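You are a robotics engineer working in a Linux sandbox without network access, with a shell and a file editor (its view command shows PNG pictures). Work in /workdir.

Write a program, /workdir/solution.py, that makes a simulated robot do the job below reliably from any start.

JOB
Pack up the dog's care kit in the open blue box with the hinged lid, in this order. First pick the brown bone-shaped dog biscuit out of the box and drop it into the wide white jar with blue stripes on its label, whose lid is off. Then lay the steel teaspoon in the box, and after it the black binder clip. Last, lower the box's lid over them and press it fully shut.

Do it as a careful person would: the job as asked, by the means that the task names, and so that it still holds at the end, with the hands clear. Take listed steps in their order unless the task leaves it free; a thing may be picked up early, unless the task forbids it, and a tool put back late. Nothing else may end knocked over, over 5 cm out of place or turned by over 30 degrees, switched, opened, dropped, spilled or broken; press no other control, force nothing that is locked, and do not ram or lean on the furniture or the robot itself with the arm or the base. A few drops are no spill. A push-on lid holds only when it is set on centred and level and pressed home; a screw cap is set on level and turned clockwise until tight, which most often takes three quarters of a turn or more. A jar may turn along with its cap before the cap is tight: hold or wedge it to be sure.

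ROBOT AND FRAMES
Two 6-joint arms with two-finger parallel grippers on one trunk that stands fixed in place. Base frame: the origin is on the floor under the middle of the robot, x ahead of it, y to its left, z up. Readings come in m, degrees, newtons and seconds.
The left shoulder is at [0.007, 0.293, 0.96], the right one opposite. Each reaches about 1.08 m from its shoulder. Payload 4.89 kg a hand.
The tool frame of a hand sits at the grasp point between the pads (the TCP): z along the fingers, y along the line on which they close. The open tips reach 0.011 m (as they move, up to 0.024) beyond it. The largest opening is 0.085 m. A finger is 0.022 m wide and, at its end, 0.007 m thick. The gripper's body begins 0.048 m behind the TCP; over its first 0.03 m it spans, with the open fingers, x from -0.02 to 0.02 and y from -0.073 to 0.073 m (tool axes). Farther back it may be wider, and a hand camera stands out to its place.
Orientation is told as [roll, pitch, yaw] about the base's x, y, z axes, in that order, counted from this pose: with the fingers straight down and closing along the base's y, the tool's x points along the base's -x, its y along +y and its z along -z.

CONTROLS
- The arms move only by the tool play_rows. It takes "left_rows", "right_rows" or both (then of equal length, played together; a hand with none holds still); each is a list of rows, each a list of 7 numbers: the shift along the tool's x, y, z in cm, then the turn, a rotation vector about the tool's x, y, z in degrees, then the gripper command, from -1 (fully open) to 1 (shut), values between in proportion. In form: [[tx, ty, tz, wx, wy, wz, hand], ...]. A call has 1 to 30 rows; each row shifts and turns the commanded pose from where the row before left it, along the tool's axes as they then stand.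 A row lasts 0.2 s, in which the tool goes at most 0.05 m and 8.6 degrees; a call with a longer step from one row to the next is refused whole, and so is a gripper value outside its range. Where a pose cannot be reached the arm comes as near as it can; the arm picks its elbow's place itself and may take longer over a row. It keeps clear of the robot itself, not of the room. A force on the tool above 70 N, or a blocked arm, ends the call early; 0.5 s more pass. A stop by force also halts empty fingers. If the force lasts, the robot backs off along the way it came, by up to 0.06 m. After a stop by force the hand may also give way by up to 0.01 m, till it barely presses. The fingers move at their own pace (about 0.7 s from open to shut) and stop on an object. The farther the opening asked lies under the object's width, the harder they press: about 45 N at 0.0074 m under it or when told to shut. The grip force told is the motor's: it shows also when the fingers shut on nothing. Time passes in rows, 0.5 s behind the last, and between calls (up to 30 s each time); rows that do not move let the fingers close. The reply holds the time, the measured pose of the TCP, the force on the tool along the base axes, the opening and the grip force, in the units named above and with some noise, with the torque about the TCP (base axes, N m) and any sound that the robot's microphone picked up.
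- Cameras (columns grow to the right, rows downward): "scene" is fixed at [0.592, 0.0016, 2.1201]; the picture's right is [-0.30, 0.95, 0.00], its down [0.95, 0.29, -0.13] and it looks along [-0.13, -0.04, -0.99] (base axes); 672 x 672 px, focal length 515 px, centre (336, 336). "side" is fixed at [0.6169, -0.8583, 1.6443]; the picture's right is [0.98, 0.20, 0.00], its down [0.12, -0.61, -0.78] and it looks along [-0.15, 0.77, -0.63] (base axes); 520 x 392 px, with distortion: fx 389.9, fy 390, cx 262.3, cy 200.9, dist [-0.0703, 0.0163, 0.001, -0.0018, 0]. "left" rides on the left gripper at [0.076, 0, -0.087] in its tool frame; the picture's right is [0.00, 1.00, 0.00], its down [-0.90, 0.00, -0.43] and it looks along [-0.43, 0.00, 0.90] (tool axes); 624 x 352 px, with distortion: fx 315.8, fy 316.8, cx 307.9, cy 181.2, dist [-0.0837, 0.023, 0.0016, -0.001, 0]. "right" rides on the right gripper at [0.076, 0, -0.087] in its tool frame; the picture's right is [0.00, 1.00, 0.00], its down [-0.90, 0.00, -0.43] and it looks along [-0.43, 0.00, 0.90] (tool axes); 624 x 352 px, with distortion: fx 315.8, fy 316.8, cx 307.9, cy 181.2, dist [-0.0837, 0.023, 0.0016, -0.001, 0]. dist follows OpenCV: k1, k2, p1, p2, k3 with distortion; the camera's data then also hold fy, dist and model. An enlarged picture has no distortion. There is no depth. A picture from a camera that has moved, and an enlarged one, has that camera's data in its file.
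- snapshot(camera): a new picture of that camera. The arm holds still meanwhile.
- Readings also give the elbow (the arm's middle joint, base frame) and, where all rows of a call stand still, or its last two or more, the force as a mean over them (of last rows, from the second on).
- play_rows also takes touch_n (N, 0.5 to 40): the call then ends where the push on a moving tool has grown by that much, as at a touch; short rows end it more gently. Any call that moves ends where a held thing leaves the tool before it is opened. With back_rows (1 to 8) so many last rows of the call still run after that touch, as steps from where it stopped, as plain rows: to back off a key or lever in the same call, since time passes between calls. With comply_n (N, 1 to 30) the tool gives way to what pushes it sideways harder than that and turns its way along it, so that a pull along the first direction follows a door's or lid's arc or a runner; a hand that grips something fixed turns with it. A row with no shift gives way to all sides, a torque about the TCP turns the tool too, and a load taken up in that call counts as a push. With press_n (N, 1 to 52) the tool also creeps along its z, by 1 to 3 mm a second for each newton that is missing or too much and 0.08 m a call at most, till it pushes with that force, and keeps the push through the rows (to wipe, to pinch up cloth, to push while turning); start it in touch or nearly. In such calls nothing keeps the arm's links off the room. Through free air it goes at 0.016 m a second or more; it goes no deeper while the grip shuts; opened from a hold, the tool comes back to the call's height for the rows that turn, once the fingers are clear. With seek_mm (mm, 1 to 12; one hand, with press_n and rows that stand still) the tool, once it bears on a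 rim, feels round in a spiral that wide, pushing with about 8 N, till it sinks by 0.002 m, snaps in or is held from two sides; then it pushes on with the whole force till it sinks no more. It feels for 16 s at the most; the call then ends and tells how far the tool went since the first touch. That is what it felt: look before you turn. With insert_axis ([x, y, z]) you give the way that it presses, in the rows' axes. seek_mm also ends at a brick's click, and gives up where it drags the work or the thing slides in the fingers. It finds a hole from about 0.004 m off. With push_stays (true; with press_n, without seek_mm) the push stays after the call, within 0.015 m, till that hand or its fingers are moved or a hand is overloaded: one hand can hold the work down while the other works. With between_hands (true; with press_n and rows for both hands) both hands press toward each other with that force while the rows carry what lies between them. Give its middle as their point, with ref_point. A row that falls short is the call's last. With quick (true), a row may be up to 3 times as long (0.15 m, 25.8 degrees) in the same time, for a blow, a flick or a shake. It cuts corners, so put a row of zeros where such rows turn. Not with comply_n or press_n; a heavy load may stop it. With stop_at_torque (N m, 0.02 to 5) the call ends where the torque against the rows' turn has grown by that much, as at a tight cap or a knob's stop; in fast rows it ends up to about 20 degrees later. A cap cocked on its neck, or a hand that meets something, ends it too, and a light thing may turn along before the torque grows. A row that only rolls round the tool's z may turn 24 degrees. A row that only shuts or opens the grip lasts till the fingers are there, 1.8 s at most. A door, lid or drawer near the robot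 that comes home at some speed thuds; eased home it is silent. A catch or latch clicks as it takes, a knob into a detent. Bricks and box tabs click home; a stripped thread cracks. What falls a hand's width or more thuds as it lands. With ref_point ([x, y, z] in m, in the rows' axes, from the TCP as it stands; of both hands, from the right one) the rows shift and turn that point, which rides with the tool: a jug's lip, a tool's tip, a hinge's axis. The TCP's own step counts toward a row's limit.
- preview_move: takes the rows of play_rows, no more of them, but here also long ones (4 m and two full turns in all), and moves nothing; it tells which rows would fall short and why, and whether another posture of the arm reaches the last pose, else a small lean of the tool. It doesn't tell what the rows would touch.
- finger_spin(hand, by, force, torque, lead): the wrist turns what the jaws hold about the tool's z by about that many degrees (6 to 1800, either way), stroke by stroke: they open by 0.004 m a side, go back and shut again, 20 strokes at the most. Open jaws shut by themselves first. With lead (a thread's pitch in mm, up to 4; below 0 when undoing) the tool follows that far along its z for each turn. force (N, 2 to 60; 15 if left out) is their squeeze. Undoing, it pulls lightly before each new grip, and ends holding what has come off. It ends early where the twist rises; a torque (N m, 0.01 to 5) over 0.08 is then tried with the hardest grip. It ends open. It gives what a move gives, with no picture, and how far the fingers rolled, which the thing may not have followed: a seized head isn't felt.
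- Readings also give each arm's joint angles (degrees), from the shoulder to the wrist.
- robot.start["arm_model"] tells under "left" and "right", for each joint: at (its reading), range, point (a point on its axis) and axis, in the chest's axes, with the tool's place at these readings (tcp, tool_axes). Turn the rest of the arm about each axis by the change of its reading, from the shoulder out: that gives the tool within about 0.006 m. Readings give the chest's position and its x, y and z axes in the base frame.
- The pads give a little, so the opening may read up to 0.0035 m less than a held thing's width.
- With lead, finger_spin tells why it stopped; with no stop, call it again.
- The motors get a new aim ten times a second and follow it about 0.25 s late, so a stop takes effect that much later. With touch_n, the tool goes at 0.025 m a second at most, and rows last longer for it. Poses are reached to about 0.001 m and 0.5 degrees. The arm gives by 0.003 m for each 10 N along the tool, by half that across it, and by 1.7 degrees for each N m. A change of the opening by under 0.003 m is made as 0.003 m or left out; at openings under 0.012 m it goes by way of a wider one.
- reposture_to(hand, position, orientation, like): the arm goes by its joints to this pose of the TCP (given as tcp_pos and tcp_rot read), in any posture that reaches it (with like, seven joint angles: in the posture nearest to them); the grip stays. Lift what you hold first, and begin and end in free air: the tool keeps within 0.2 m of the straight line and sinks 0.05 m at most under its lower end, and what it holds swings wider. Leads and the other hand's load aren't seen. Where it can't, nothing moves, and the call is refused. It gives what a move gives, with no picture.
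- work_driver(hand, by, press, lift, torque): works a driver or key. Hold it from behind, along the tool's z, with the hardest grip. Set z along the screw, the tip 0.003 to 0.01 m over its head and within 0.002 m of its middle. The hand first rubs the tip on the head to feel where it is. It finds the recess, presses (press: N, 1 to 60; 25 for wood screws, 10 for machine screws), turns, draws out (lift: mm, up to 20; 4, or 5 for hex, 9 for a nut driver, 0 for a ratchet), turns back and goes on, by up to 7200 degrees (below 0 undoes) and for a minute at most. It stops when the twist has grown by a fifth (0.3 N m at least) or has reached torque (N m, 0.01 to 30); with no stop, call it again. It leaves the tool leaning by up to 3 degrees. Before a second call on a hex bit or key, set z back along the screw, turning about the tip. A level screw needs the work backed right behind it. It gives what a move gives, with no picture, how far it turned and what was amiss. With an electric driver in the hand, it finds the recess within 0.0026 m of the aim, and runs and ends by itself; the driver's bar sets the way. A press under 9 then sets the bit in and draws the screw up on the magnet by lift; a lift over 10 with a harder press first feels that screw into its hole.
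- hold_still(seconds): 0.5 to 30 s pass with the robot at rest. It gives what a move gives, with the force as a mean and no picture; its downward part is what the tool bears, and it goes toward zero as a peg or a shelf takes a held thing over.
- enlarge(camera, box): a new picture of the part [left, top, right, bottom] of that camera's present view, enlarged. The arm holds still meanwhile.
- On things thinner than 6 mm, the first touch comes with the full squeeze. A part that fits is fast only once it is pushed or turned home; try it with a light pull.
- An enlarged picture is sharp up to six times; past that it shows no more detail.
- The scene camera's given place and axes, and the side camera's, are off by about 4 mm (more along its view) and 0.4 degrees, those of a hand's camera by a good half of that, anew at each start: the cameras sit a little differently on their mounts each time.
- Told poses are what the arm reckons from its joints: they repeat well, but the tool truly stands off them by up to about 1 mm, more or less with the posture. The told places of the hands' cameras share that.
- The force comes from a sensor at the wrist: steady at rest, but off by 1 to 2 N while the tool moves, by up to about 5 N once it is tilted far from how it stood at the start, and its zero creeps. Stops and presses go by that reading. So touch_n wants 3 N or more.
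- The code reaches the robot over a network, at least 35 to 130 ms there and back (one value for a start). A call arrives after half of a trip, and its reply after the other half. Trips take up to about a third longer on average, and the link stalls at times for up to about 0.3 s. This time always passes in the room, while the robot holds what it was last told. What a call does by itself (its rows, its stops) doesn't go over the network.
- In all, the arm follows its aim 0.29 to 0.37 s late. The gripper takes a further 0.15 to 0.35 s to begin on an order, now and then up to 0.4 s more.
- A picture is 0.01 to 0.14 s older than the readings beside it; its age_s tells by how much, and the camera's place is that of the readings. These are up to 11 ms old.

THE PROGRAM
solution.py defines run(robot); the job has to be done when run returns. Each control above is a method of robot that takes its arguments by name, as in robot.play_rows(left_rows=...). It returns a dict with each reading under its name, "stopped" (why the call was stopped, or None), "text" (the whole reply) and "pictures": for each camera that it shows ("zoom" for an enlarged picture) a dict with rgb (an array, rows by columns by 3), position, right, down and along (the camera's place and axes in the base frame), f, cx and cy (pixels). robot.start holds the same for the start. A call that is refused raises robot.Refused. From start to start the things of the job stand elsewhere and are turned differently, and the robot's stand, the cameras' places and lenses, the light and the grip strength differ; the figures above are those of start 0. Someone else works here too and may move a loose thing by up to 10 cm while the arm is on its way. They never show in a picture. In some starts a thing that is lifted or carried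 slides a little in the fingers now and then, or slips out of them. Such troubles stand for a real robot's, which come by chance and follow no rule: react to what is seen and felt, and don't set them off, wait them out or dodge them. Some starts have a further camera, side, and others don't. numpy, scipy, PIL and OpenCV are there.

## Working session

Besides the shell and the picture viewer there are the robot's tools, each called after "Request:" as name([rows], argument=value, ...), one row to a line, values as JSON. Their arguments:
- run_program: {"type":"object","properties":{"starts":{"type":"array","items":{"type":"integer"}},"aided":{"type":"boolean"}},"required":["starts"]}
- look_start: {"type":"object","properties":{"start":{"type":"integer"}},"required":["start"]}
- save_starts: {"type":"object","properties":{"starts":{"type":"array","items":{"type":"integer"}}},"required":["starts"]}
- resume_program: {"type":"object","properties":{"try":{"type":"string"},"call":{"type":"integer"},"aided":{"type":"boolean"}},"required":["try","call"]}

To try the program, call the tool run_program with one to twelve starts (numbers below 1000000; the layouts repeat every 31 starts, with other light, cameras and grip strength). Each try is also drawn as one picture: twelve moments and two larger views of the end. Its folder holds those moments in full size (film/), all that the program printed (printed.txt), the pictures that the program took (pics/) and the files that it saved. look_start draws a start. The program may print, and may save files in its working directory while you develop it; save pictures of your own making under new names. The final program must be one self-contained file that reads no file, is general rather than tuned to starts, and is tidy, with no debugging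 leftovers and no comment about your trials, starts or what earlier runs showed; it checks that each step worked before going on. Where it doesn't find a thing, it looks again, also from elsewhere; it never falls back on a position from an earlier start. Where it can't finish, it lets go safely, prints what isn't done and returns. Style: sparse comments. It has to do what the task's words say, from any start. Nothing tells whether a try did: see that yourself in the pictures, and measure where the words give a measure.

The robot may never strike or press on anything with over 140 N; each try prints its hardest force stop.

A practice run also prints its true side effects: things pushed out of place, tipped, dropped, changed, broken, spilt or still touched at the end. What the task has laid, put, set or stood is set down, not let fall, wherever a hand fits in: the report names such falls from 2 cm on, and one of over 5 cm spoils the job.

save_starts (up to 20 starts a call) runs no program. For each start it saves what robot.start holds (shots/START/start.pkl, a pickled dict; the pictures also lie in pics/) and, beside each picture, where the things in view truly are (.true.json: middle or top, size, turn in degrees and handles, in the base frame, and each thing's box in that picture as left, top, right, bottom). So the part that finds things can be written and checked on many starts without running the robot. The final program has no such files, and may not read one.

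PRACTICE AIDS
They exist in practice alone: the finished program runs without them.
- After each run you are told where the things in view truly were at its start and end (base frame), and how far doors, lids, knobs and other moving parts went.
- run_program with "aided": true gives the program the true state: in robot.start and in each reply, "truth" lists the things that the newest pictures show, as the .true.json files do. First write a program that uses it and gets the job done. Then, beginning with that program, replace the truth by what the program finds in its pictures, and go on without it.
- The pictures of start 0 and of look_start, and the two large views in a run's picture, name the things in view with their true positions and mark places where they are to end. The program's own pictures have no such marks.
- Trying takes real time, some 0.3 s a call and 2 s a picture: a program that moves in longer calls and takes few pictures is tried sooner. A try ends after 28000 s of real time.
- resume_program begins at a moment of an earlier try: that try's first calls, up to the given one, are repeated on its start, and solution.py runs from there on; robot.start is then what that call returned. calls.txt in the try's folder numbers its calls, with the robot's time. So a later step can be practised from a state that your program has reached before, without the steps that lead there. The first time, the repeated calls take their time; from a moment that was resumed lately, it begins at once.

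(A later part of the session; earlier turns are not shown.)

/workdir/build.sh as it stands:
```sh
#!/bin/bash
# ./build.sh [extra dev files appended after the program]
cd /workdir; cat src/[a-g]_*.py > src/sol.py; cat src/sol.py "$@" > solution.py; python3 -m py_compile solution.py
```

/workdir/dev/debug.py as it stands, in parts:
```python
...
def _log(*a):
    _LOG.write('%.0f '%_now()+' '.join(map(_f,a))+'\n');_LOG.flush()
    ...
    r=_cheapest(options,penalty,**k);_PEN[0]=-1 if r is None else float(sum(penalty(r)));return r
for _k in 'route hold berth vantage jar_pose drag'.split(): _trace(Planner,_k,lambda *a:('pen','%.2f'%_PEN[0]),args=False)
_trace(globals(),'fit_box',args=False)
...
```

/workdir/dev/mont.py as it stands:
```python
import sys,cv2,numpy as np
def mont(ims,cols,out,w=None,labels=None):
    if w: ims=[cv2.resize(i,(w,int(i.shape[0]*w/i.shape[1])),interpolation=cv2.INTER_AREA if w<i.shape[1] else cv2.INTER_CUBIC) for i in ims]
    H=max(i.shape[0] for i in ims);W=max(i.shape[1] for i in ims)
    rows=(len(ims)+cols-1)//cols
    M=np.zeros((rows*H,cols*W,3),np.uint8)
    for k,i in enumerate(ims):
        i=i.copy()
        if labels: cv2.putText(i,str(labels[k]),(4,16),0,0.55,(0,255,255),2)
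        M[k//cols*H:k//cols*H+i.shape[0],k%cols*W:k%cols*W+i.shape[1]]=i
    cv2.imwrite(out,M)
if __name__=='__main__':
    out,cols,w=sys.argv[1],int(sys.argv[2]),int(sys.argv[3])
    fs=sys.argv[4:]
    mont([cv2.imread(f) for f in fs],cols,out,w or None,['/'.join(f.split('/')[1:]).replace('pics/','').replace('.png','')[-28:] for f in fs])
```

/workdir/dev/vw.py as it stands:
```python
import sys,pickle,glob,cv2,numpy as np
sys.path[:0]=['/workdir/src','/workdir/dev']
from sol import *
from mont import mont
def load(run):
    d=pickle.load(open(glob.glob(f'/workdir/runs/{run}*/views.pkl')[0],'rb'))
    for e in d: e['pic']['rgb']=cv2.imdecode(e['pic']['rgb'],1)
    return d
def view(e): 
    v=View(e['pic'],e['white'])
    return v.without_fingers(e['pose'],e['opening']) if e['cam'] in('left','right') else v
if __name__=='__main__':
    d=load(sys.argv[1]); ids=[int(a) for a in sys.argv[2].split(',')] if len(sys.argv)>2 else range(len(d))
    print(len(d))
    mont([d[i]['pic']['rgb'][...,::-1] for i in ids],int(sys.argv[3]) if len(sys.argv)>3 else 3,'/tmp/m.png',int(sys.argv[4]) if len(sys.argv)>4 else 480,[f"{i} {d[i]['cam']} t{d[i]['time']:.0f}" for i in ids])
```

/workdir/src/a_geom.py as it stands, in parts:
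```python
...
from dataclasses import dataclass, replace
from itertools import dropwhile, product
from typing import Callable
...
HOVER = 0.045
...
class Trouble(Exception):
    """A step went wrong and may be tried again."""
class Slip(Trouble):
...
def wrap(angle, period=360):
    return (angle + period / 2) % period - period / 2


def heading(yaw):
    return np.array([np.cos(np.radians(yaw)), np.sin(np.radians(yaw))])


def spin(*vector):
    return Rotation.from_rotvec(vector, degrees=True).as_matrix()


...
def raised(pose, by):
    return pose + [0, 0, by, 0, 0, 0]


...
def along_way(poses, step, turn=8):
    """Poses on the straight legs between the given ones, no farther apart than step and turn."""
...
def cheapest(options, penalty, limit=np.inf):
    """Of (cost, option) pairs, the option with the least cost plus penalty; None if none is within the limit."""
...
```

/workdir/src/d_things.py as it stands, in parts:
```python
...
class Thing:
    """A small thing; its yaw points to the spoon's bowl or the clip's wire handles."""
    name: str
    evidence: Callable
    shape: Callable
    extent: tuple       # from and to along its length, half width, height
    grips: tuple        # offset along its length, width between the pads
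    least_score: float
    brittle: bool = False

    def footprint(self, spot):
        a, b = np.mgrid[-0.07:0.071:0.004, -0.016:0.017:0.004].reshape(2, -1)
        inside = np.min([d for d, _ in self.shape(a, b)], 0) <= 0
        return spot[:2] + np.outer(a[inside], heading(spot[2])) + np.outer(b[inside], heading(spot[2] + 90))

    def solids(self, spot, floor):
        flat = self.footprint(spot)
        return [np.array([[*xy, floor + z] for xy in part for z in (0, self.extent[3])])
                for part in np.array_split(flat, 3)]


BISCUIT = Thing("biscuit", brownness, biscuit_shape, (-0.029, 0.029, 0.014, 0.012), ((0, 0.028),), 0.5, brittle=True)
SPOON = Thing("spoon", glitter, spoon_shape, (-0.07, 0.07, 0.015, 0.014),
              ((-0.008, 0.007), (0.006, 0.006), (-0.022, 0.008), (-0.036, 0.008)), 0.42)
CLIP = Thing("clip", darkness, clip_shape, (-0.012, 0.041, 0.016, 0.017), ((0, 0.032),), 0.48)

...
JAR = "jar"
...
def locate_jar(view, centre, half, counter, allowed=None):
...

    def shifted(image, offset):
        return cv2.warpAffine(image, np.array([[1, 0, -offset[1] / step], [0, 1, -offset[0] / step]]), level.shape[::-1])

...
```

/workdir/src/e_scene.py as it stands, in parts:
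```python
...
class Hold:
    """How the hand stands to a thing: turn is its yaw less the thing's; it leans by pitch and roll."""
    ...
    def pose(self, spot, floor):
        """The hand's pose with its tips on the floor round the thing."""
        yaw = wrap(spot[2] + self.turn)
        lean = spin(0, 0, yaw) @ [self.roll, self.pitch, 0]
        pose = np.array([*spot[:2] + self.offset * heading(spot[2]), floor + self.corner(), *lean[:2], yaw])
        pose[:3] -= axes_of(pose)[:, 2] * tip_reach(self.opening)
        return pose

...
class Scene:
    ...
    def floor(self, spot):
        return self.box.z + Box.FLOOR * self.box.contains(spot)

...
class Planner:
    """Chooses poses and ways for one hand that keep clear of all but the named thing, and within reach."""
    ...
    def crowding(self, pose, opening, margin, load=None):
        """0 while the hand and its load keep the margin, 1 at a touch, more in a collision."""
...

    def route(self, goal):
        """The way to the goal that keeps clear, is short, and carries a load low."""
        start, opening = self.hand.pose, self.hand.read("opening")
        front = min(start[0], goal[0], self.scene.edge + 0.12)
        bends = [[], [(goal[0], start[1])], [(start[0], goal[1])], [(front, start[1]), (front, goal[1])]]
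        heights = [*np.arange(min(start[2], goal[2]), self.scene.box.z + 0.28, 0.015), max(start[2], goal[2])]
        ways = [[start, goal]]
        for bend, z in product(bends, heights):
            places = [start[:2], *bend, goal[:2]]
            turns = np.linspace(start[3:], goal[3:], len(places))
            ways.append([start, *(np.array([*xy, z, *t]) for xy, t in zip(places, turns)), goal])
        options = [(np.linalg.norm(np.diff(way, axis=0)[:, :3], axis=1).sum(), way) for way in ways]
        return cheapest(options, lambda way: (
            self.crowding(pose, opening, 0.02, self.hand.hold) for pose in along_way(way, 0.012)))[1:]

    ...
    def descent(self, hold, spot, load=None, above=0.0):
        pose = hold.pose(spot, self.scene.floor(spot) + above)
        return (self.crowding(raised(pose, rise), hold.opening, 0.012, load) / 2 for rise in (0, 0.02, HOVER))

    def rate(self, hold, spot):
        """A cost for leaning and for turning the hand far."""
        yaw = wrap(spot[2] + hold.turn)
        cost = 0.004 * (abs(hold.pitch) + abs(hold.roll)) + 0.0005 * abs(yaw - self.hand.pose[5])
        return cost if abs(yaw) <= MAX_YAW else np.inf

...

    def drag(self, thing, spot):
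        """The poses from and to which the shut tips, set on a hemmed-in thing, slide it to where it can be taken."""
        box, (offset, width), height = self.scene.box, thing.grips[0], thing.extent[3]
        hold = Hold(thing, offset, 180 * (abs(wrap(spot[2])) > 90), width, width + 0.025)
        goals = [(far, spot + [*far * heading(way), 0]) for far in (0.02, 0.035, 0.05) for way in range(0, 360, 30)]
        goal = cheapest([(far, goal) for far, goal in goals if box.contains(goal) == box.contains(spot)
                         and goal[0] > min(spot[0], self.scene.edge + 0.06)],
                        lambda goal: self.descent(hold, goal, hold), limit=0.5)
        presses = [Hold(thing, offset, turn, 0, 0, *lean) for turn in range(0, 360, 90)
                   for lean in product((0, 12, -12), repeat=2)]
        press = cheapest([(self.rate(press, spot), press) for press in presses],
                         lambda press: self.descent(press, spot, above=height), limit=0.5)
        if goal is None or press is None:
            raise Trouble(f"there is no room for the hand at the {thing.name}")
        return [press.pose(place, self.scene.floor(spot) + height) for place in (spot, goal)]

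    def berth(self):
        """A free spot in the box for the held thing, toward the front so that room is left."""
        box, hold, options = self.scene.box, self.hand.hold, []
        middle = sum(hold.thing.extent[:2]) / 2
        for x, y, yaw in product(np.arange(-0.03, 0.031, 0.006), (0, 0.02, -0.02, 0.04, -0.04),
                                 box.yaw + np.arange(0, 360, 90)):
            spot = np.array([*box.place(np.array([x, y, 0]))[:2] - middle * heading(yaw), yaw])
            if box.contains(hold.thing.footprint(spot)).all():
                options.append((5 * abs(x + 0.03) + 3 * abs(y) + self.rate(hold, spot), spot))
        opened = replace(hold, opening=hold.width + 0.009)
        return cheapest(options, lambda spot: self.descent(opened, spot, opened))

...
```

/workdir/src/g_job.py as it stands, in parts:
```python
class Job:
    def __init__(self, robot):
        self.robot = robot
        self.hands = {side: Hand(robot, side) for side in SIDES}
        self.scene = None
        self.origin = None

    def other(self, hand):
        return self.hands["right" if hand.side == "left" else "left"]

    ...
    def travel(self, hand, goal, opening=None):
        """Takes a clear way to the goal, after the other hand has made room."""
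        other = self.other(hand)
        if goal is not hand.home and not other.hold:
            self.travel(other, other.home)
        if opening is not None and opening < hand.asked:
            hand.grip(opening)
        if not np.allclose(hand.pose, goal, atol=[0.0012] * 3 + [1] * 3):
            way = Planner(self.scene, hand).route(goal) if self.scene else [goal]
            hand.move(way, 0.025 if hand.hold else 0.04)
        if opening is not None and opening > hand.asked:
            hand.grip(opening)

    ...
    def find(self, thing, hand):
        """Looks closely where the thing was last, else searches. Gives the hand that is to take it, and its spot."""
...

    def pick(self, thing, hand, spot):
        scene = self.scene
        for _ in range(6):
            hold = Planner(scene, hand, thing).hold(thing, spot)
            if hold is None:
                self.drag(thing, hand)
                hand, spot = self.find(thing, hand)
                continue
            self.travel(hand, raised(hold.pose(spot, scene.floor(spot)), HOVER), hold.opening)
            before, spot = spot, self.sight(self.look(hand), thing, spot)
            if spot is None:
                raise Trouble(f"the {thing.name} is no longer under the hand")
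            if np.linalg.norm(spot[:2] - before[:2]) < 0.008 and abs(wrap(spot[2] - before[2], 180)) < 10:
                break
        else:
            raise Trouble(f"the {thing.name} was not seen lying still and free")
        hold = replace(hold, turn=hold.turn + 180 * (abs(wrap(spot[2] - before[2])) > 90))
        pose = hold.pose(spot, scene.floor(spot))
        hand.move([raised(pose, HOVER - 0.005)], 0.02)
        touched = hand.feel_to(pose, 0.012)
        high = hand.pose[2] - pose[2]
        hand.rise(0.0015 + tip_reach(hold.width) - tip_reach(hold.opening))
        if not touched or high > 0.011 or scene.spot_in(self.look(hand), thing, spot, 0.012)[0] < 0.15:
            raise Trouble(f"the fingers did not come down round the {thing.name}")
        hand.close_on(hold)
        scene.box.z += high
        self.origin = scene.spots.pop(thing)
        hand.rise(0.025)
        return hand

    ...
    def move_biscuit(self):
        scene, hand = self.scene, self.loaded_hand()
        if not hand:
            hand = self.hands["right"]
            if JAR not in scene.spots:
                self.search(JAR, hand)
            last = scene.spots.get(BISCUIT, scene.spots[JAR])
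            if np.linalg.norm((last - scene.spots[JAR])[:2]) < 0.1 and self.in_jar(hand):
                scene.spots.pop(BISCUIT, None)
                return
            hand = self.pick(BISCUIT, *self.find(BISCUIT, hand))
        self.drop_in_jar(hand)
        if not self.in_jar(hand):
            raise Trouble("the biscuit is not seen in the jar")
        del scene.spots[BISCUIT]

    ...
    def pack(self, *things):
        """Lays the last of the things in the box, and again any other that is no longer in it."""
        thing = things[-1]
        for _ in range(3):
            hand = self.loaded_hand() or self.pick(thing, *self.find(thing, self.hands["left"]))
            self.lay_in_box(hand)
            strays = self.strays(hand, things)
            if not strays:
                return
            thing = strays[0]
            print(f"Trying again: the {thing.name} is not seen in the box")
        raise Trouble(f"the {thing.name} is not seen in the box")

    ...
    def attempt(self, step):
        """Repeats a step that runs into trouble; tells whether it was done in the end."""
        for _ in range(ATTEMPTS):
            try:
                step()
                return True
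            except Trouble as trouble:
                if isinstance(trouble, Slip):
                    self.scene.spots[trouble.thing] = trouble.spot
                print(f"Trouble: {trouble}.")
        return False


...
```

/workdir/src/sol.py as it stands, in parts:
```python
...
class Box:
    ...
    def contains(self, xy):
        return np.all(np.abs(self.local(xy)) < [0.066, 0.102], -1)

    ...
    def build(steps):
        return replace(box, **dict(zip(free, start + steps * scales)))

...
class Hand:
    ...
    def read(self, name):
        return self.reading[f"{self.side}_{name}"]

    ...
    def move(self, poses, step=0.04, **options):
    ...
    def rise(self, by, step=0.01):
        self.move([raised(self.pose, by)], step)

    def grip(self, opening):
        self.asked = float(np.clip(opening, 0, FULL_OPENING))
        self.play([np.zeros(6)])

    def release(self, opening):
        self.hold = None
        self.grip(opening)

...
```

View /tmp/m.png

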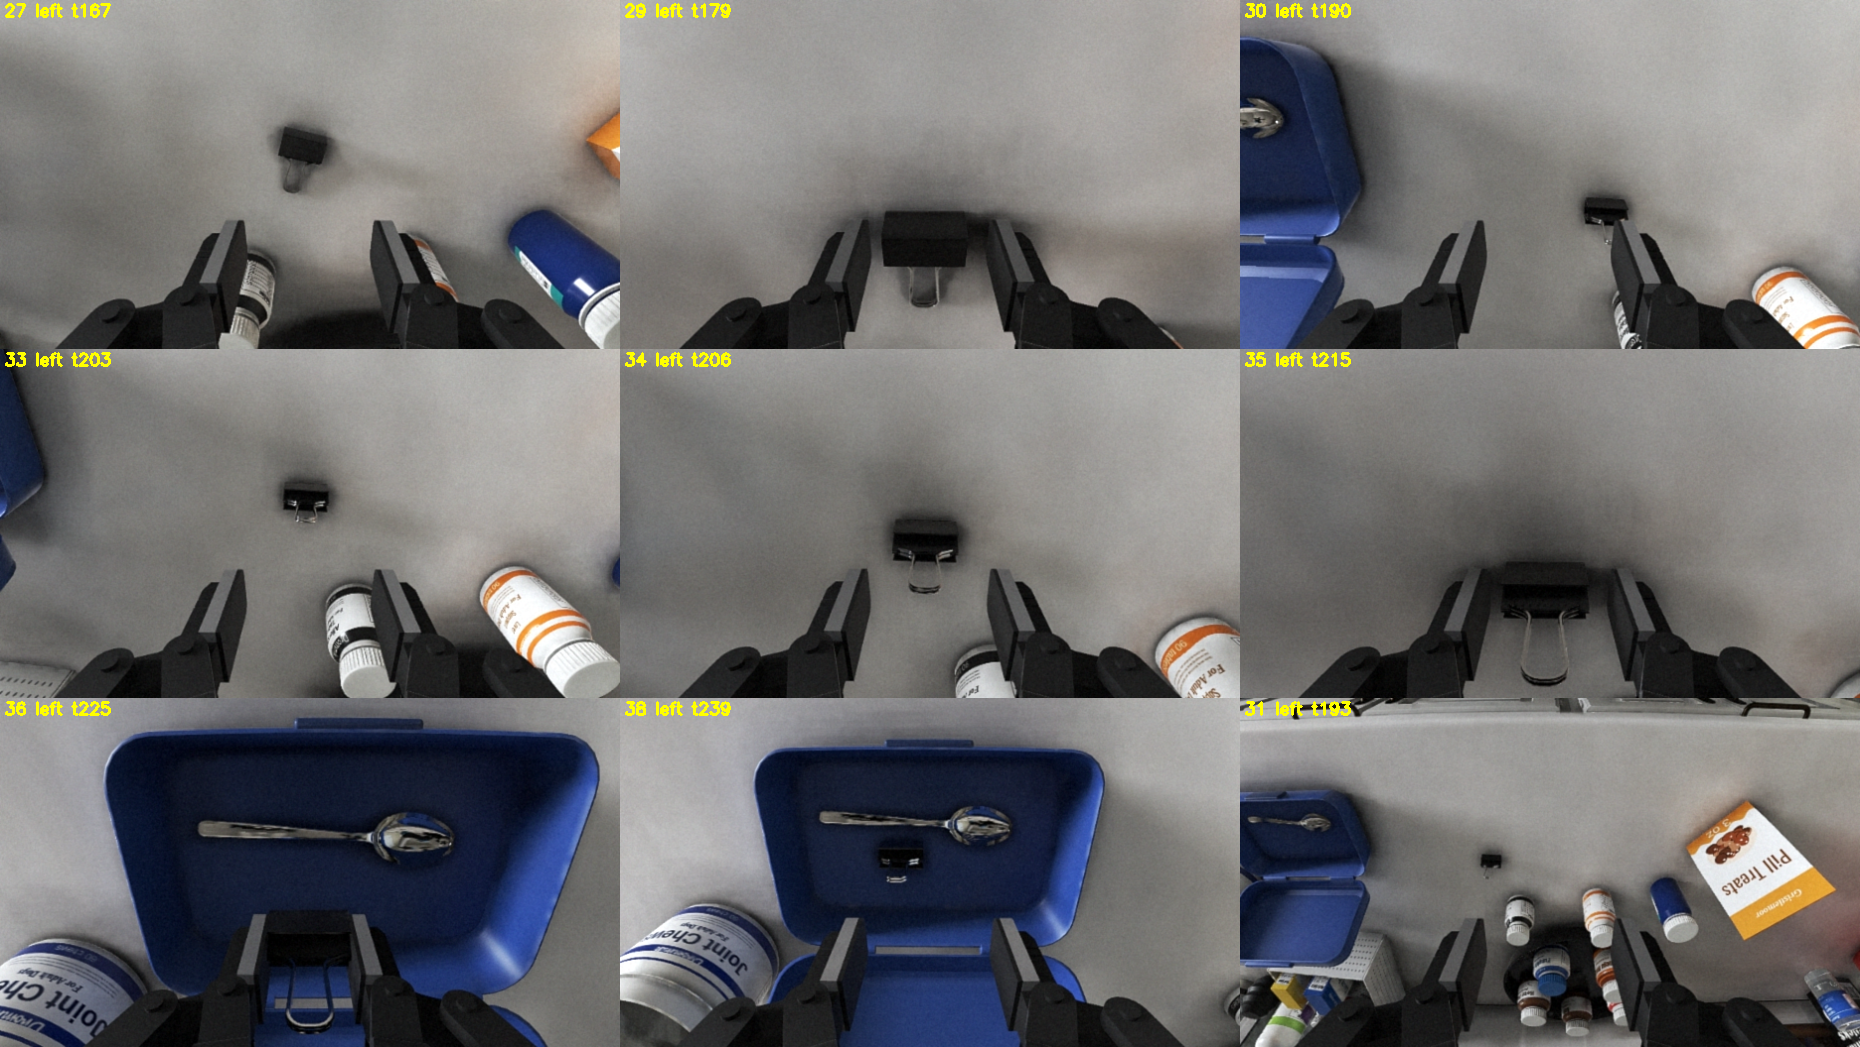

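```bash
cd /workdir; for r in runs/01[3-7]*; do if grep -q 'slipped' $r/log.txt; then echo == $r; grep -B3 -A6 'move RAISED the .* slipped' $r/log.txt | grep -E 'pick|route|RAISED the|LOOK' | grep -v lay_in | cut -c1-220; fi; done; for r in 017_start37 017_start46 017_start52; do echo == $r; grep -vE 'route|vantage' runs/$r/log.txt | grep -B7 -A7 'pick RAISED' | cut -c1-130; done
```

```text
== runs/013_start32
74 pick spoon L [.6510 .1130 -80] > L Box(0.5745 -0.0913 0.9145 -0.2 103.8) [2s]
74 route > ([.6532 .1182 1.0105 -0 0 -81],[.5565 .1182 1.0105 -0 0 -86],[.5565 -.0833 1.0105 0 0 -90],[.5565 -.0833 1.0030 0 0 -90]) pen 0.02
76 move RAISED the spoon slipped out of the fingers
76 route > ([.6232 .1100 1.0545 0 0 0]) pen 0.00
81 LOOK 14 left S(0.652 0.128 0.922 -80.0 5)
103 route > ([.5561 -.0821 .9983 0 0 -90]) pen 0.00
110 move RAISED the spoon slipped out of the fingers
110 route > ([.5555 -.0820 1.0489 0 0 -90],[.5553 -.0899 1.0489 0 0 0],[.5553 -.0899 1.0588 0 0 0]) pen 0.69
116 LOOK 19 left S(0.560 -0.123 0.939 -27.0 167)
== runs/014_start33
77 pick spoon L [.6830 .1770 168] > L Box(0.6243 -0.0446 0.9147 0.2 103.5)
77 route > ([.6908 .1770 1.0104 0 0 -10],[.6063 .1770 1.0104 0 0 -50],[.6063 -.0526 1.0104 0 0 -90],[.6063 -.0526 1.0032 0 0 -90]) pen 0.02
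80 move RAISED the spoon slipped out of the fingers
80 route > ([.6026 .1306 1.0547 0 0 0]) pen 0.00
84 LOOK 14 left S(0.622 0.168 0.922 134.0 18)
== runs/017_start48
76 LOOK 14 left
81 move RAISED the spoon slipped out of the fingers
81 pick RAISED the spoon slipped out of the fingers
81 route > ([.5090 .2453 1.0546 0 0 0]) pen 0.00
86 LOOK 15 left S(0.501 0.253 0.922 -81.0 5)
== runs/017_start50
107 pick spoon L [.5170 .1200 16] > L Box(0.5718 -0.0393 0.9150 -0.2 104.0) [2s]
107 route > ([.5088 .1176 1.0107 0 0 16],[.5538 -.0472 1.0107 0 0 90],[.5538 -.0472 1.0035 0 0 90]) pen 0.63
109 move RAISED the spoon slipped out of the fingers
109 route > ([.5285 .0723 1.0550 0 0 0]) pen 0.00
112 LOOK 18 left S(0.479 0.083 0.922 20.0 13)
184 pick clip L [.6180 .3520 -14] > L Box(0.5711 -0.0393 0.9152 -0.4 104.0)
184 route > ([.6191 .3513 1.0246 0 0 -13],[.5804 .3513 1.0246 0 0 -7],[.5804 -.0593 1.0246 0 0 -0],[.5804 -.0593 1.0027 0 0 -0]) pen 0.72
188 move RAISED the clip slipped out of the fingers
188 route > ([.5803 .2113 1.0552 0 0 0]) pen 0.00
190 LOOK 30 left C(0.632 0.258 0.940 -94.0 97)
== 017_start37
18 spot_in v5 biscuit [.6157 -.0409 -182] .1200 > (.7600,[.6157 -.0409 -178])
20 move > False R [.6163 -.0410 .9849 -0 -0 1] op .0452 0 Fz .5000
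22 move > False R [.6162 -.0411 .9647 -0 -0 1] op .0452 0 Fz .5000
27 move > True R [.6158 -.0415 .9406 0 -0 2] op .0452 .2000 Fz 1.6000
28 move > False R [.6157 -.0412 .9436 0 -0 2] op .0452 0 Fz .2000
28 LOOK 6 right B(0.598 0.017 0.925 -5.0 0) X(0.620 -0.040 0.937 -90.0 0)
28 spot_in v6 biscuit [.6157 -.0409 -178] .0120 > (0,None)
28 pick RAISED the fingers did not come down round the biscuit
30 move > False R [.6158 -.0412 1.0631 0 0 -0] op .0452 0 Fz -.1000
32 grip .0520 > None R [.6159 -.0412 1.0631 0 0 -0] op .0525 .1000 Fz .2000
32 LOOK 7 right
32 spot_in v7 biscuit [.6157 -.0409 -178] .1200 > (.7797,[.5947 .0171 176])
32 hold > None pen -1.00
34 move > False R [.5954 .0169 1.0626 -0 -0 0] op .0525 0 Fz 0
34 LOOK 8 right
== 017_start46
64 spot_in v11 spoon [.5820 .2300 15] .1200 > (.8525,[.5830 .2300 15])
64 hold > Hold(off -0.008 t0 op 0.024 p0 r0) pen 0.00
67 move > False R [.4195 -.3494 1.2696 0 -15 -0] op .0525 0 Fz .5000
68 grip .0240 > None L [.5819 .2294 1.0543 -0 0 0] op .0245 .2000 Fz .5000
69 move > False L [.5753 .2285 .9839 -0 0 15] op .0245 0 Fz .8000
69 LOOK 12 left S(0.655 0.216 0.922 15.0 13)
69 spot_in v12 spoon [.5830 .2300 15] .1200 > (.3298,[.5660 .3430 -122])
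69 pick RAISED the spoon is no longer under the hand
72 move > False L [.5820 .2296 1.0550 0 -0 0] op .0245 .1000 Fz 0
73 grip .0520 > None L [.5822 .2294 1.0549 0 -0 0] op .0525 .1000 Fz 0
73 LOOK 13 left S(0.680 0.212 0.922 14.0 13)
73 spot_in v13 spoon [.5830 .2300 15] .1200 > (.6438,[.6780 .2120 15])
73 hold > Hold(off -0.008 t0 op 0.024 p0 r0) pen 0.00
76 grip .0240 > None L [.5822 .2294 1.0549 0 -0 0] op .0245 .2000 Fz .3000
77 move > False L [.6704 .2098 .9838 -0 0 15] op .0245 .1000 Fz .7000
== 017_start52
14 LOOK 4 right X(0.620 -0.040 0.936 -90.0 0)
14 spot_in v4 biscuit [.6246 -.0399 0] .1200 > (.7651,[.6216 -.0409 -182])
14 hold > Hold(off 0.000 t180 op 0.045 p0 r0) pen 0.00
17 grip .0450 > None R [.6247 -.0393 1.0547 0 0 -0] op .0452 0 Fz 0
18 move > False R [.6219 -.0410 .9822 -0 0 -1] op .0452 0 Fz .7000
18 LOOK 5 right B(0.623 -0.093 0.925 4.0 0) X(0.620 -0.040 0.937 -90.0 0)
18 spot_in v5 biscuit [.6216 -.0409 -182] .1200 > (.4256,[.6206 -.0779 -172])
18 pick RAISED the biscuit is no longer under the hand
21 move > False R [.6217 -.0415 1.0548 -0 -0 -0] op .0452 .1000 Fz .3000
22 grip .0520 > None R [.6216 -.0415 1.0550 -0 -0 -0] op .0524 .1000 Fz -.1000
22 LOOK 6 right B(0.623 -0.094 0.925 4.0 0)
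22 spot_in v6 biscuit [.6216 -.0409 -182] .1200 > (.7517,[.6236 -.0959 -176])
22 hold > None pen -1.00
24 move > False R [.6236 -.0956 1.0544 0 -0 0] op .0524 .1000 Fz .1000
24 LOOK 7 right
```

```bash
cd /workdir; python3 - <<'E'
import re
def sub(f,a,b):
    s=open(f).read(); assert s.count(a)==1,(f,a,s.count(a)); open(f,'w').write(s.replace(a,b))
sub('src/a_geom.py','from itertools import dropwhile, product','from itertools import dropwhile, product, takewhile')
sub('src/d_things.py','''    least_score: float
    brittle: bool = False
''','''    least_score: float
    topples: tuple      # ways to push it over when it stands on an edge, from its yaw
    brittle: bool = False
''')
sub('src/d_things.py','''BISCUIT = Thing("biscuit", brownness, biscuit_shape, (-0.029, 0.029, 0.014, 0.012), ((0, 0.028),), 0.5, brittle=True)''',
'''BISCUIT = Thing("biscuit", brownness, biscuit_shape, (-0.029, 0.029, 0.014, 0.012),
                ((0, 0.028),), 0.5, (90, -90), brittle=True)''')
sub('src/d_things.py','''(-0.036, 0.008)), 0.42)''','''(-0.036, 0.008)), 0.42, ())''')
sub('src/d_things.py','''((0, 0.032),), 0.48)''','''((0, 0.032),), 0.48, (0, 180))''')
sub('src/e_scene.py','''    def route(self, goal):
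        """The way to the goal that keeps clear, is short, and carries a load low."""
''','''    def low_road(self, goal):
        """The farthest pose on the level way toward the goal to which the load can be carried without climbing."""
        start, hold = self.hand.pose, self.hand.hold
        limit = self.crowding(start, hold.opening, 0.025, hold) + 0.02
        way = along_way([start, np.r_[goal[:2], start[2], goal[3:]]], 0.01)
        return [start, *takewhile(lambda pose: self.crowding(pose, hold.opening, 0.025, hold) < limit, way)][-1]

    def route(self, goal):
        """A short way to the goal that keeps clear."""
''')
s=open('src/e_scene.py').read()
a=s.index('    def drag(self'); b=s.index('    def berth(self')
s=s[:a]+'''    def stroke(self, thing, spots, height):
        """Poses of the shut tips at a height over the spots, if the hand fits in."""
        tips = [Hold(thing, thing.grips[0][0], turn, 0, 0, *lean) for turn in range(0, 360, 90)
                for lean in product((0, 12, -12), repeat=2)]
        tip = cheapest([(self.rate(tip, spots[0]), tip) for tip in tips],
                       lambda tip: (part for spot in spots for part in self.descent(tip, spot, above=height)), limit=0.5)
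        return tip and [tip.pose(spot, self.scene.floor(spots[0]) + height) for spot in spots]

    def drag(self, thing, spot):
        """The stroke that slides a hemmed-in thing to where it can be taken."""
        box, (offset, width) = self.scene.box, thing.grips[0]
        hold = Hold(thing, offset, 180 * (abs(wrap(spot[2])) > 90), width, width + 0.025)
        goals = [(far, shifted(spot, far, way)) for far in (0.02, 0.035, 0.05) for way in range(0, 360, 30)]
        goal = cheapest([(far, goal) for far, goal in goals if box.contains(goal) == box.contains(spot)
                         and goal[0] > min(spot[0], self.scene.edge + 0.06)],
                        lambda goal: self.descent(hold, goal, hold), limit=0.5)
        stroke = goal is not None and self.stroke(thing, (spot, goal), thing.extent[3])
        if not stroke:
            raise Trouble(f"there is no room for the hand at the {thing.name}")
        return stroke

'''+s[b:]
open('src/e_scene.py','w').write(s)
sub('src/a_geom.py','''def spin(*vector):''','''def shifted(spot, by, yaw):
    return spot + [*by * heading(yaw), 0]


def spin(*vector):''')
s=open('src/d_things.py').read().replace('shifted(','sampled('); open('src/d_things.py','w').write(s)
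sub('src/g_job.py','''        self.origin = None

''','''        self.origin = None
        self.fallen = {}

''')
sub('src/g_job.py','''        if not np.allclose(hand.pose, goal, atol=[0.0012] * 3 + [1] * 3):
''','''        if hand.hold and goal[2] > hand.pose[2] + 0.01:
            hand.move([Planner(self.scene, hand).low_road(goal)], 0.01)
        if not np.allclose(hand.pose, goal, atol=[0.0012] * 3 + [1] * 3):
''')
sub('src/g_job.py','''    def pick(self, thing, hand, spot):
        scene = self.scene
''','''    def lay_flat(self, thing, hand):
        """A fallen thing may stand on an edge: strokes pass just over its lying height till they leave it in peace."""
        hand, spot = self.find(thing, hand)
        for _ in range(3):
            way = min(spot[2] + np.array(thing.topples), key=lambda way: abs(wrap(way - self.fallen[thing][2])))
            stroke = Planner(self.scene, hand, thing).stroke(
                thing, (shifted(spot, -0.024, way), shifted(spot, 0.018, way)), thing.extent[3] + 0.007)
            if not stroke:
                return
            self.travel(hand, raised(stroke[0], HOVER), 0)
            hand.move(stroke, 0.005, touch_n=3.5)
            hand.rise(HOVER)
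            before, (hand, spot) = spot, self.find(thing, hand)
            if np.linalg.norm(spot[:2] - before[:2]) < 0.005:
                return

    def pick(self, thing, hand):
        scene = self.scene
        if thing in self.fallen and thing.topples:
            self.lay_flat(thing, hand)
            del self.fallen[thing]
        hand, spot = self.find(thing, hand)
''')
sub('src/g_job.py','self.pick(BISCUIT, *self.find(BISCUIT, hand))','self.pick(BISCUIT, hand)')
sub('src/g_job.py','self.pick(thing, *self.find(thing, self.hands["left"]))','self.pick(thing, self.hands["left"])')
sub('src/g_job.py','''self.scene.spots[trouble.thing] = trouble.spot''','''self.scene.spots[trouble.thing] = self.fallen[trouble.thing] = trouble.spot''')
sub('dev/debug.py',"'route hold berth vantage jar_pose drag'","'route low_road hold berth vantage jar_pose drag stroke'")
E
cat > dev/drop.py <<'E'


# ---- test only: lets go of the load once per thing, at a chosen distance from the goal, and can skip steps
_DROP={'spoon':None,'clip':None,'biscuit':None}
_SKIP=[]
exec(r'''__CFG__''')
_move=Hand.move
def _m(h,poses,step=0.04,**k):
    far=h.hold and _DROP.get(h.hold.thing.name)
    if far is not None and far is not False and h.hold and not k:
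        j=_JOB[0]; goal=j.scene.spots[JAR][:2] if h.hold.thing is BISCUIT else j.scene.box.middle
        way=along_way([h.pose]+list(poses),0.005)
        d=[np.abs(p[1]-goal[1]) for p in way]
        hit=[i for i,x in enumerate(d) if x<far]
        if hit:
            _DROP[h.hold.thing.name]=None
            _move(h,way[:hit[0]+1:4]+[way[hit[0]]],step)
            hold=h.hold; a=h.asked; h.release(hold.width+0.012); _log('INJECT',h.pose); h.grip(a)
            raise Slip(hold.thing,hold.spot(h.pose)[0])
    return _move(h,poses,step,**k)
Hand.move=_m
for _k in _SKIP: setattr(Job,_k,lambda j,*a:None)
E
cat > dev/mk.sh <<'E'
#!/bin/bash
# dev/mk.sh "python config"
cd /workdir; python3 - "$1" <<'P'
import sys
open('/tmp/drop.py','w').write(open('dev/drop.py').read().replace('__CFG__',sys.argv[1]))
P
./build.sh dev/debug.py /tmp/drop.py
E
chmod +x dev/mk.sh; ./build.sh dev/debug.py; awk '$2>=184 && $2<=192' runs/017_start50/calls.txt
```

```text
109 184.3 s play_rows
110 187.6 s play_rows
111 188.6 s play_rows
112 190.1 s play_rows
113 190.2 s snapshot
```

```bash
cd /workdir; dev/mk.sh "
_SKIP=['move_biscuit','shut_lid']
_pack=Job.pack
def _pk2(j,*t):
    if len(t)==1: return
    if not hasattr(j,'x'): j.x=1; j.search(JAR,j.hands['right']); j.strays(j.hands['left'],(SPOON,)); j.fallen[CLIP]=j.scene.spots[CLIP]=np.array([0.6,0.23,175.])
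    _pack(j,*t)
Job.pack=_pk2
"
```

```text
(no output)
```

Request:
resume_program(try="017_start50", call=111, aided=true)

```text
start 50: the program ran to its end; ended at 277 s after 52 calls; force stops 0; side effects: bag clip tipped; picture: runs/018_start50/film.png
truly, at the start (base frame, m): dog biscuit middle [0.57, -0.04, 0.925], turned 0.0 degrees; chew jar middle [0.677, -0.229, 0.966], turned -110.0 degrees; teaspoon middle [0.514, 0.118, 0.922], turned 18.0 degrees; lunch box top [0.57, -0.04, 0.919], turned -90.0 degrees; bag clip middle [0.633, 0.346, 0.923], turned -104.0 degrees; lunch box lid middle [0.682, -0.04, 1.025], turned to 105.0 degrees (shut 0.0, open 105.0)
truly, at the end (base frame, m): dog biscuit middle [0.673, -0.23, 0.925], turned 5.0 degrees; chew jar middle [0.677, -0.229, 0.966], turned -110.0 degrees; teaspoon middle [0.553, -0.05, 0.926], turned 86.0 degrees; lunch box top [0.57, -0.04, 0.919], turned -90.0 degrees; bag clip middle [0.589, -0.078, 0.921], turned 178.0 degrees; lunch box lid middle [0.682, -0.04, 1.025], turned to 105.0 degrees (shut 0.0, open 105.0); lid middle [0.7, 0.56, 1.014], turned 60.0 degrees; treat pouch middle [0.585, 0.63, 1.005], turned -40.0 degrees; supplement bottle middle [0.725, 0.44, 0.965], turned -10.0 degrees
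truly, parts that move: lunch box lid turns from 0 (shut) to 105 (open) degrees: 105 at the start, 105 to 105 on the way, 105 at the end; pill drawer slides from 0 (shut) to 410 (open) mm: 0 at the start, 0 to 0 on the way, 0 at the end; turntable tray turns from 0 (shut) to 360 (open) degrees: 0 at the start, 0 to 0 on the way, 0 at the end
Done: the biscuit is in the jar, the spoon and the clip are in the box, and its lid is shut.
```

```bash
cd /workdir; grep -vE 'route|vantage' runs/018_start50/log.txt | cut -c1-150 | awk '$1>=208' | head -60; python3 dev/vw.py 018_start50 7,8,9,10,11,13 3 620
```

```text
212 move > False L [.6141 .2548 .9657 12 -12 -2] op 0 30 Fz -.3000
213 move > False L [.6144 .2551 1.0104 12 -12 -2] op 0 31 Fz -.8000
214 move > False L [.6372 .2593 1.0553 0 -0 0] op 0 31 Fz .6000
216 grip .0520 > None L [.6371 .2597 1.0550 -0 -0 0] op .0524 .1000 Fz -.3000
216 LOOK 7 left C(0.595 0.260 0.917 -94.0 166)
216 spot_in v7 clip [.6380 .2600 -182] .1200 > (.8453,[.6100 .2610 176])
216 stroke > ([.6339 .2591 .9626 0 0 -4],[.5921 .2624 .9626 0 0 -4]) pen 0.00
218 grip 0 > None L [.6371 .2597 1.0550 -0 -0 0] op 0 27 Fz -.5000
220 move > False L [.6343 .2599 1.0071 -0 0 -5] op 0 27 Fz .3000
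224 move > False L [.5919 .2621 .9626 0 -0 -4] op 0 27 Fz -.7000
226 move > False L [.5918 .2621 1.0075 0 -0 -4] op 0 27 Fz -.8000
227 move > False L [.6101 .2610 1.0554 -0 0 -0] op 0 27 Fz -1
228 grip .0520 > None L [.6101 .2610 1.0549 -0 0 -0] op .0521 0 Fz -1.1000
228 LOOK 8 left
228 spot_in v8 clip [.6100 .2610 176] .1200 > (.8441,[.6110 .2610 -184])
228 LOOK 9 left
228 spot_in v9 clip [.6110 .2610 -184] .1200 > (.8436,[.6110 .2610 -184])
228 hold > Hold(off 0.000 t180 op 0.049 p0 r0) pen 0.00
232 grip .0490 > None L [.6101 .2610 1.0549 -0 0 -0] op .0493 .1000 Fz -.8000
233 move > False L [.6110 .2610 .9800 -0 -0 -4] op .0493 0 Fz .1000
233 LOOK 10 left
233 spot_in v10 clip [.6110 .2610 -184] .1200 > (.7617,[.6120 .2610 176])
234 move > False L [.6119 .2612 .9763 -0 -0 -5] op .0493 .1000 Fz -.2000
236 move > False L [.6121 .2610 .9559 -0 0 -4] op .0493 .1000 Fz 0
241 move > True L [.6124 .2609 .9363 -0 -0 -5] op .0493 0 Fz 0
242 move > False L [.6123 .2607 .9397 -0 -0 -5] op .0493 0 Fz -.5000
242 LOOK 11 left
242 spot_in v11 clip [.6120 .2610 176] .0120 > (.6393,[.6150 .2600 174])
243 grip 0 > None L [.6122 .2608 .9399 -0 -0 -5] op .0319 38 Fz .3000
246 move > False L [.6121 .2607 .9643 -0 -0 -5] op .0319 38 Fz -.9000
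246 pick clip L > L Box(0.5708 -0.0395 0.9150 -0.4 104.1) [5s]
246 berth > [.5885 -.0941 90] pen 0.69
246 low_road > [.6029 .1227 .9643 -0 -0 -38] pen 0.69
250 move > False L [.6032 .1228 .9641 -0 -0 -38] op .0319 38 Fz -.4000
254 move > False L [.5880 -.0941 1.0029 0 -0 -91] op .0319 37 Fz -.5000
254 LOOK 12 left C(0.588 -0.077 0.980 179.0 166)
254 check_load L v12 > None Hold(off 0.000 t180 op 0.032 p0 r0)
254 LOOK 13 right
254 fit_box > (Box(0.5713 -0.0405 0.9150 -1.2 104.1),.9475)
254 berth > [.5882 -.0954 89] pen 0.61
256 move > False L [.5882 -.0950 .9973 -0 0 -91] op .0319 38 Fz .2000
258 move > False L [.5882 -.0950 .9619 -0 -0 -91] op .0319 38 Fz -.2000
262 move > True L [.5882 -.0951 .9442 -0 -0 -91] op .0319 38 Fz .6000
263 move > False L [.5882 -.0953 .9450 -0 -0 -91] op .0319 38 Fz -.1000
265 grip .0410 > None L [.5882 -.0953 .9450 -0 -0 -91] op .0409 .1000 Fz -.5000
267 move > False L [.5882 -.0950 .9950 -0 -0 -91] op .0409 .1000 Fz -.4000
267 lay_in_box L > None
270 move > False L [.5717 -.0410 1.0583 0 0 0] op .0409 .1000 Fz -.8000
271 grip .0520 > None L [.5717 -.0409 1.0584 0 0 0] op .0515 0 Fz -1
271 LOOK 14 left C(0.589 -0.078 0.921 178.0 166) X(0.570 -0.040 0.936 -90.0 0)
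271 LOOK 15 right
271 fit_box > (Box(0.5710 -0.0393 0.9150 -0.5 104.1),.9694)
271 spot_in v14 spoon [.5710 -.0393] .1200 > (.6341,[.5550 -.0493 86])
271 spot_in v14 clip [.5710 -.0393] .1200 > (.6954,[.5890 -.0903 90])
271 strays L (spoon,clip) > () [3s]
277 move > False L [.4204 .3488 1.2712 0 -15 -0] op .0515 0 Fz -.1000
16
```

View /tmp/m.png

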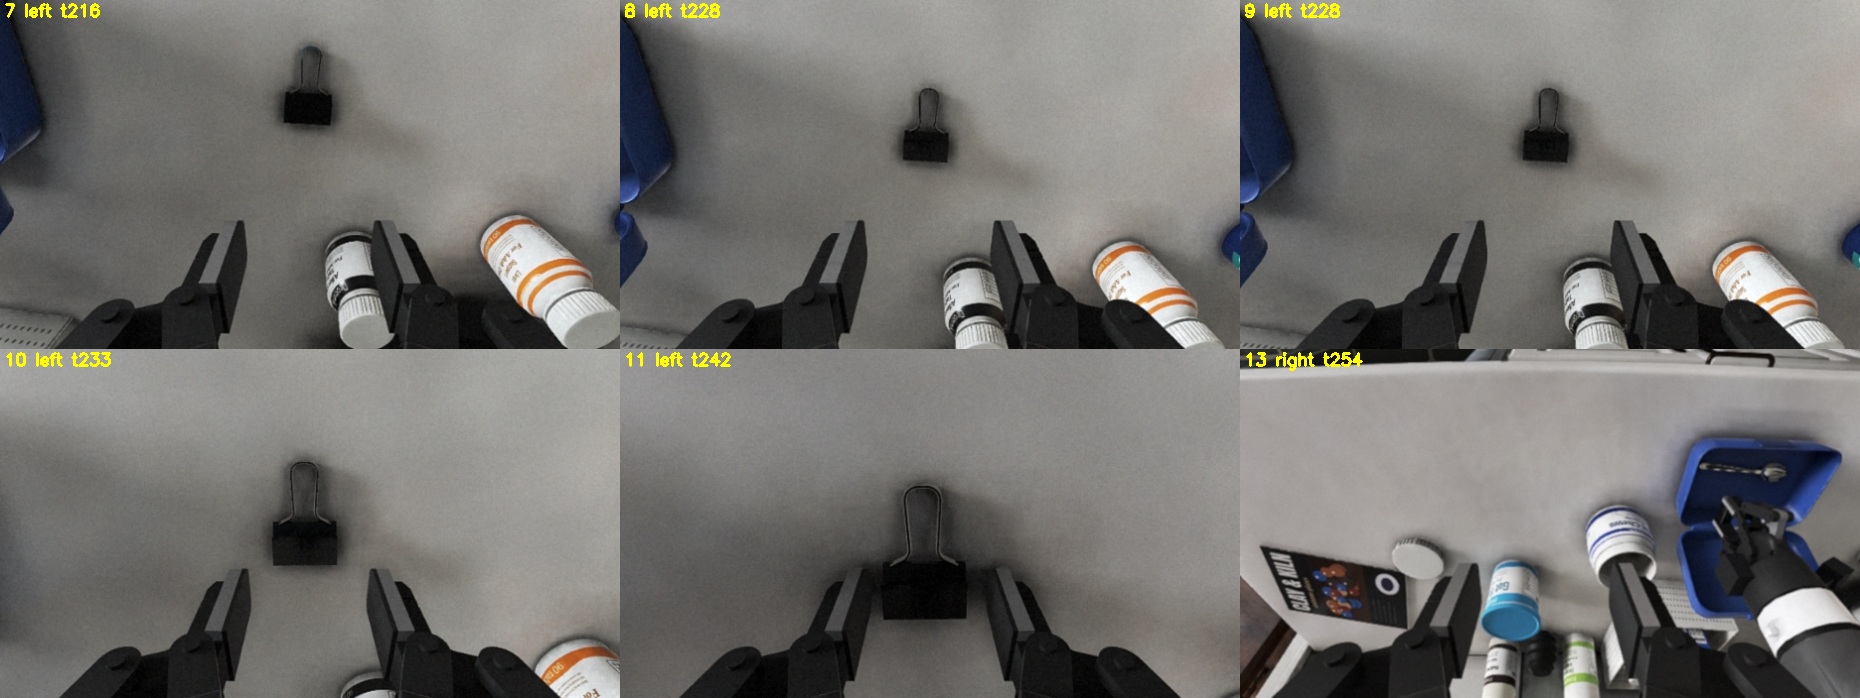

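```bash
cd /workdir; ./build.sh dev/debug.py
```

```text
(no output)
```

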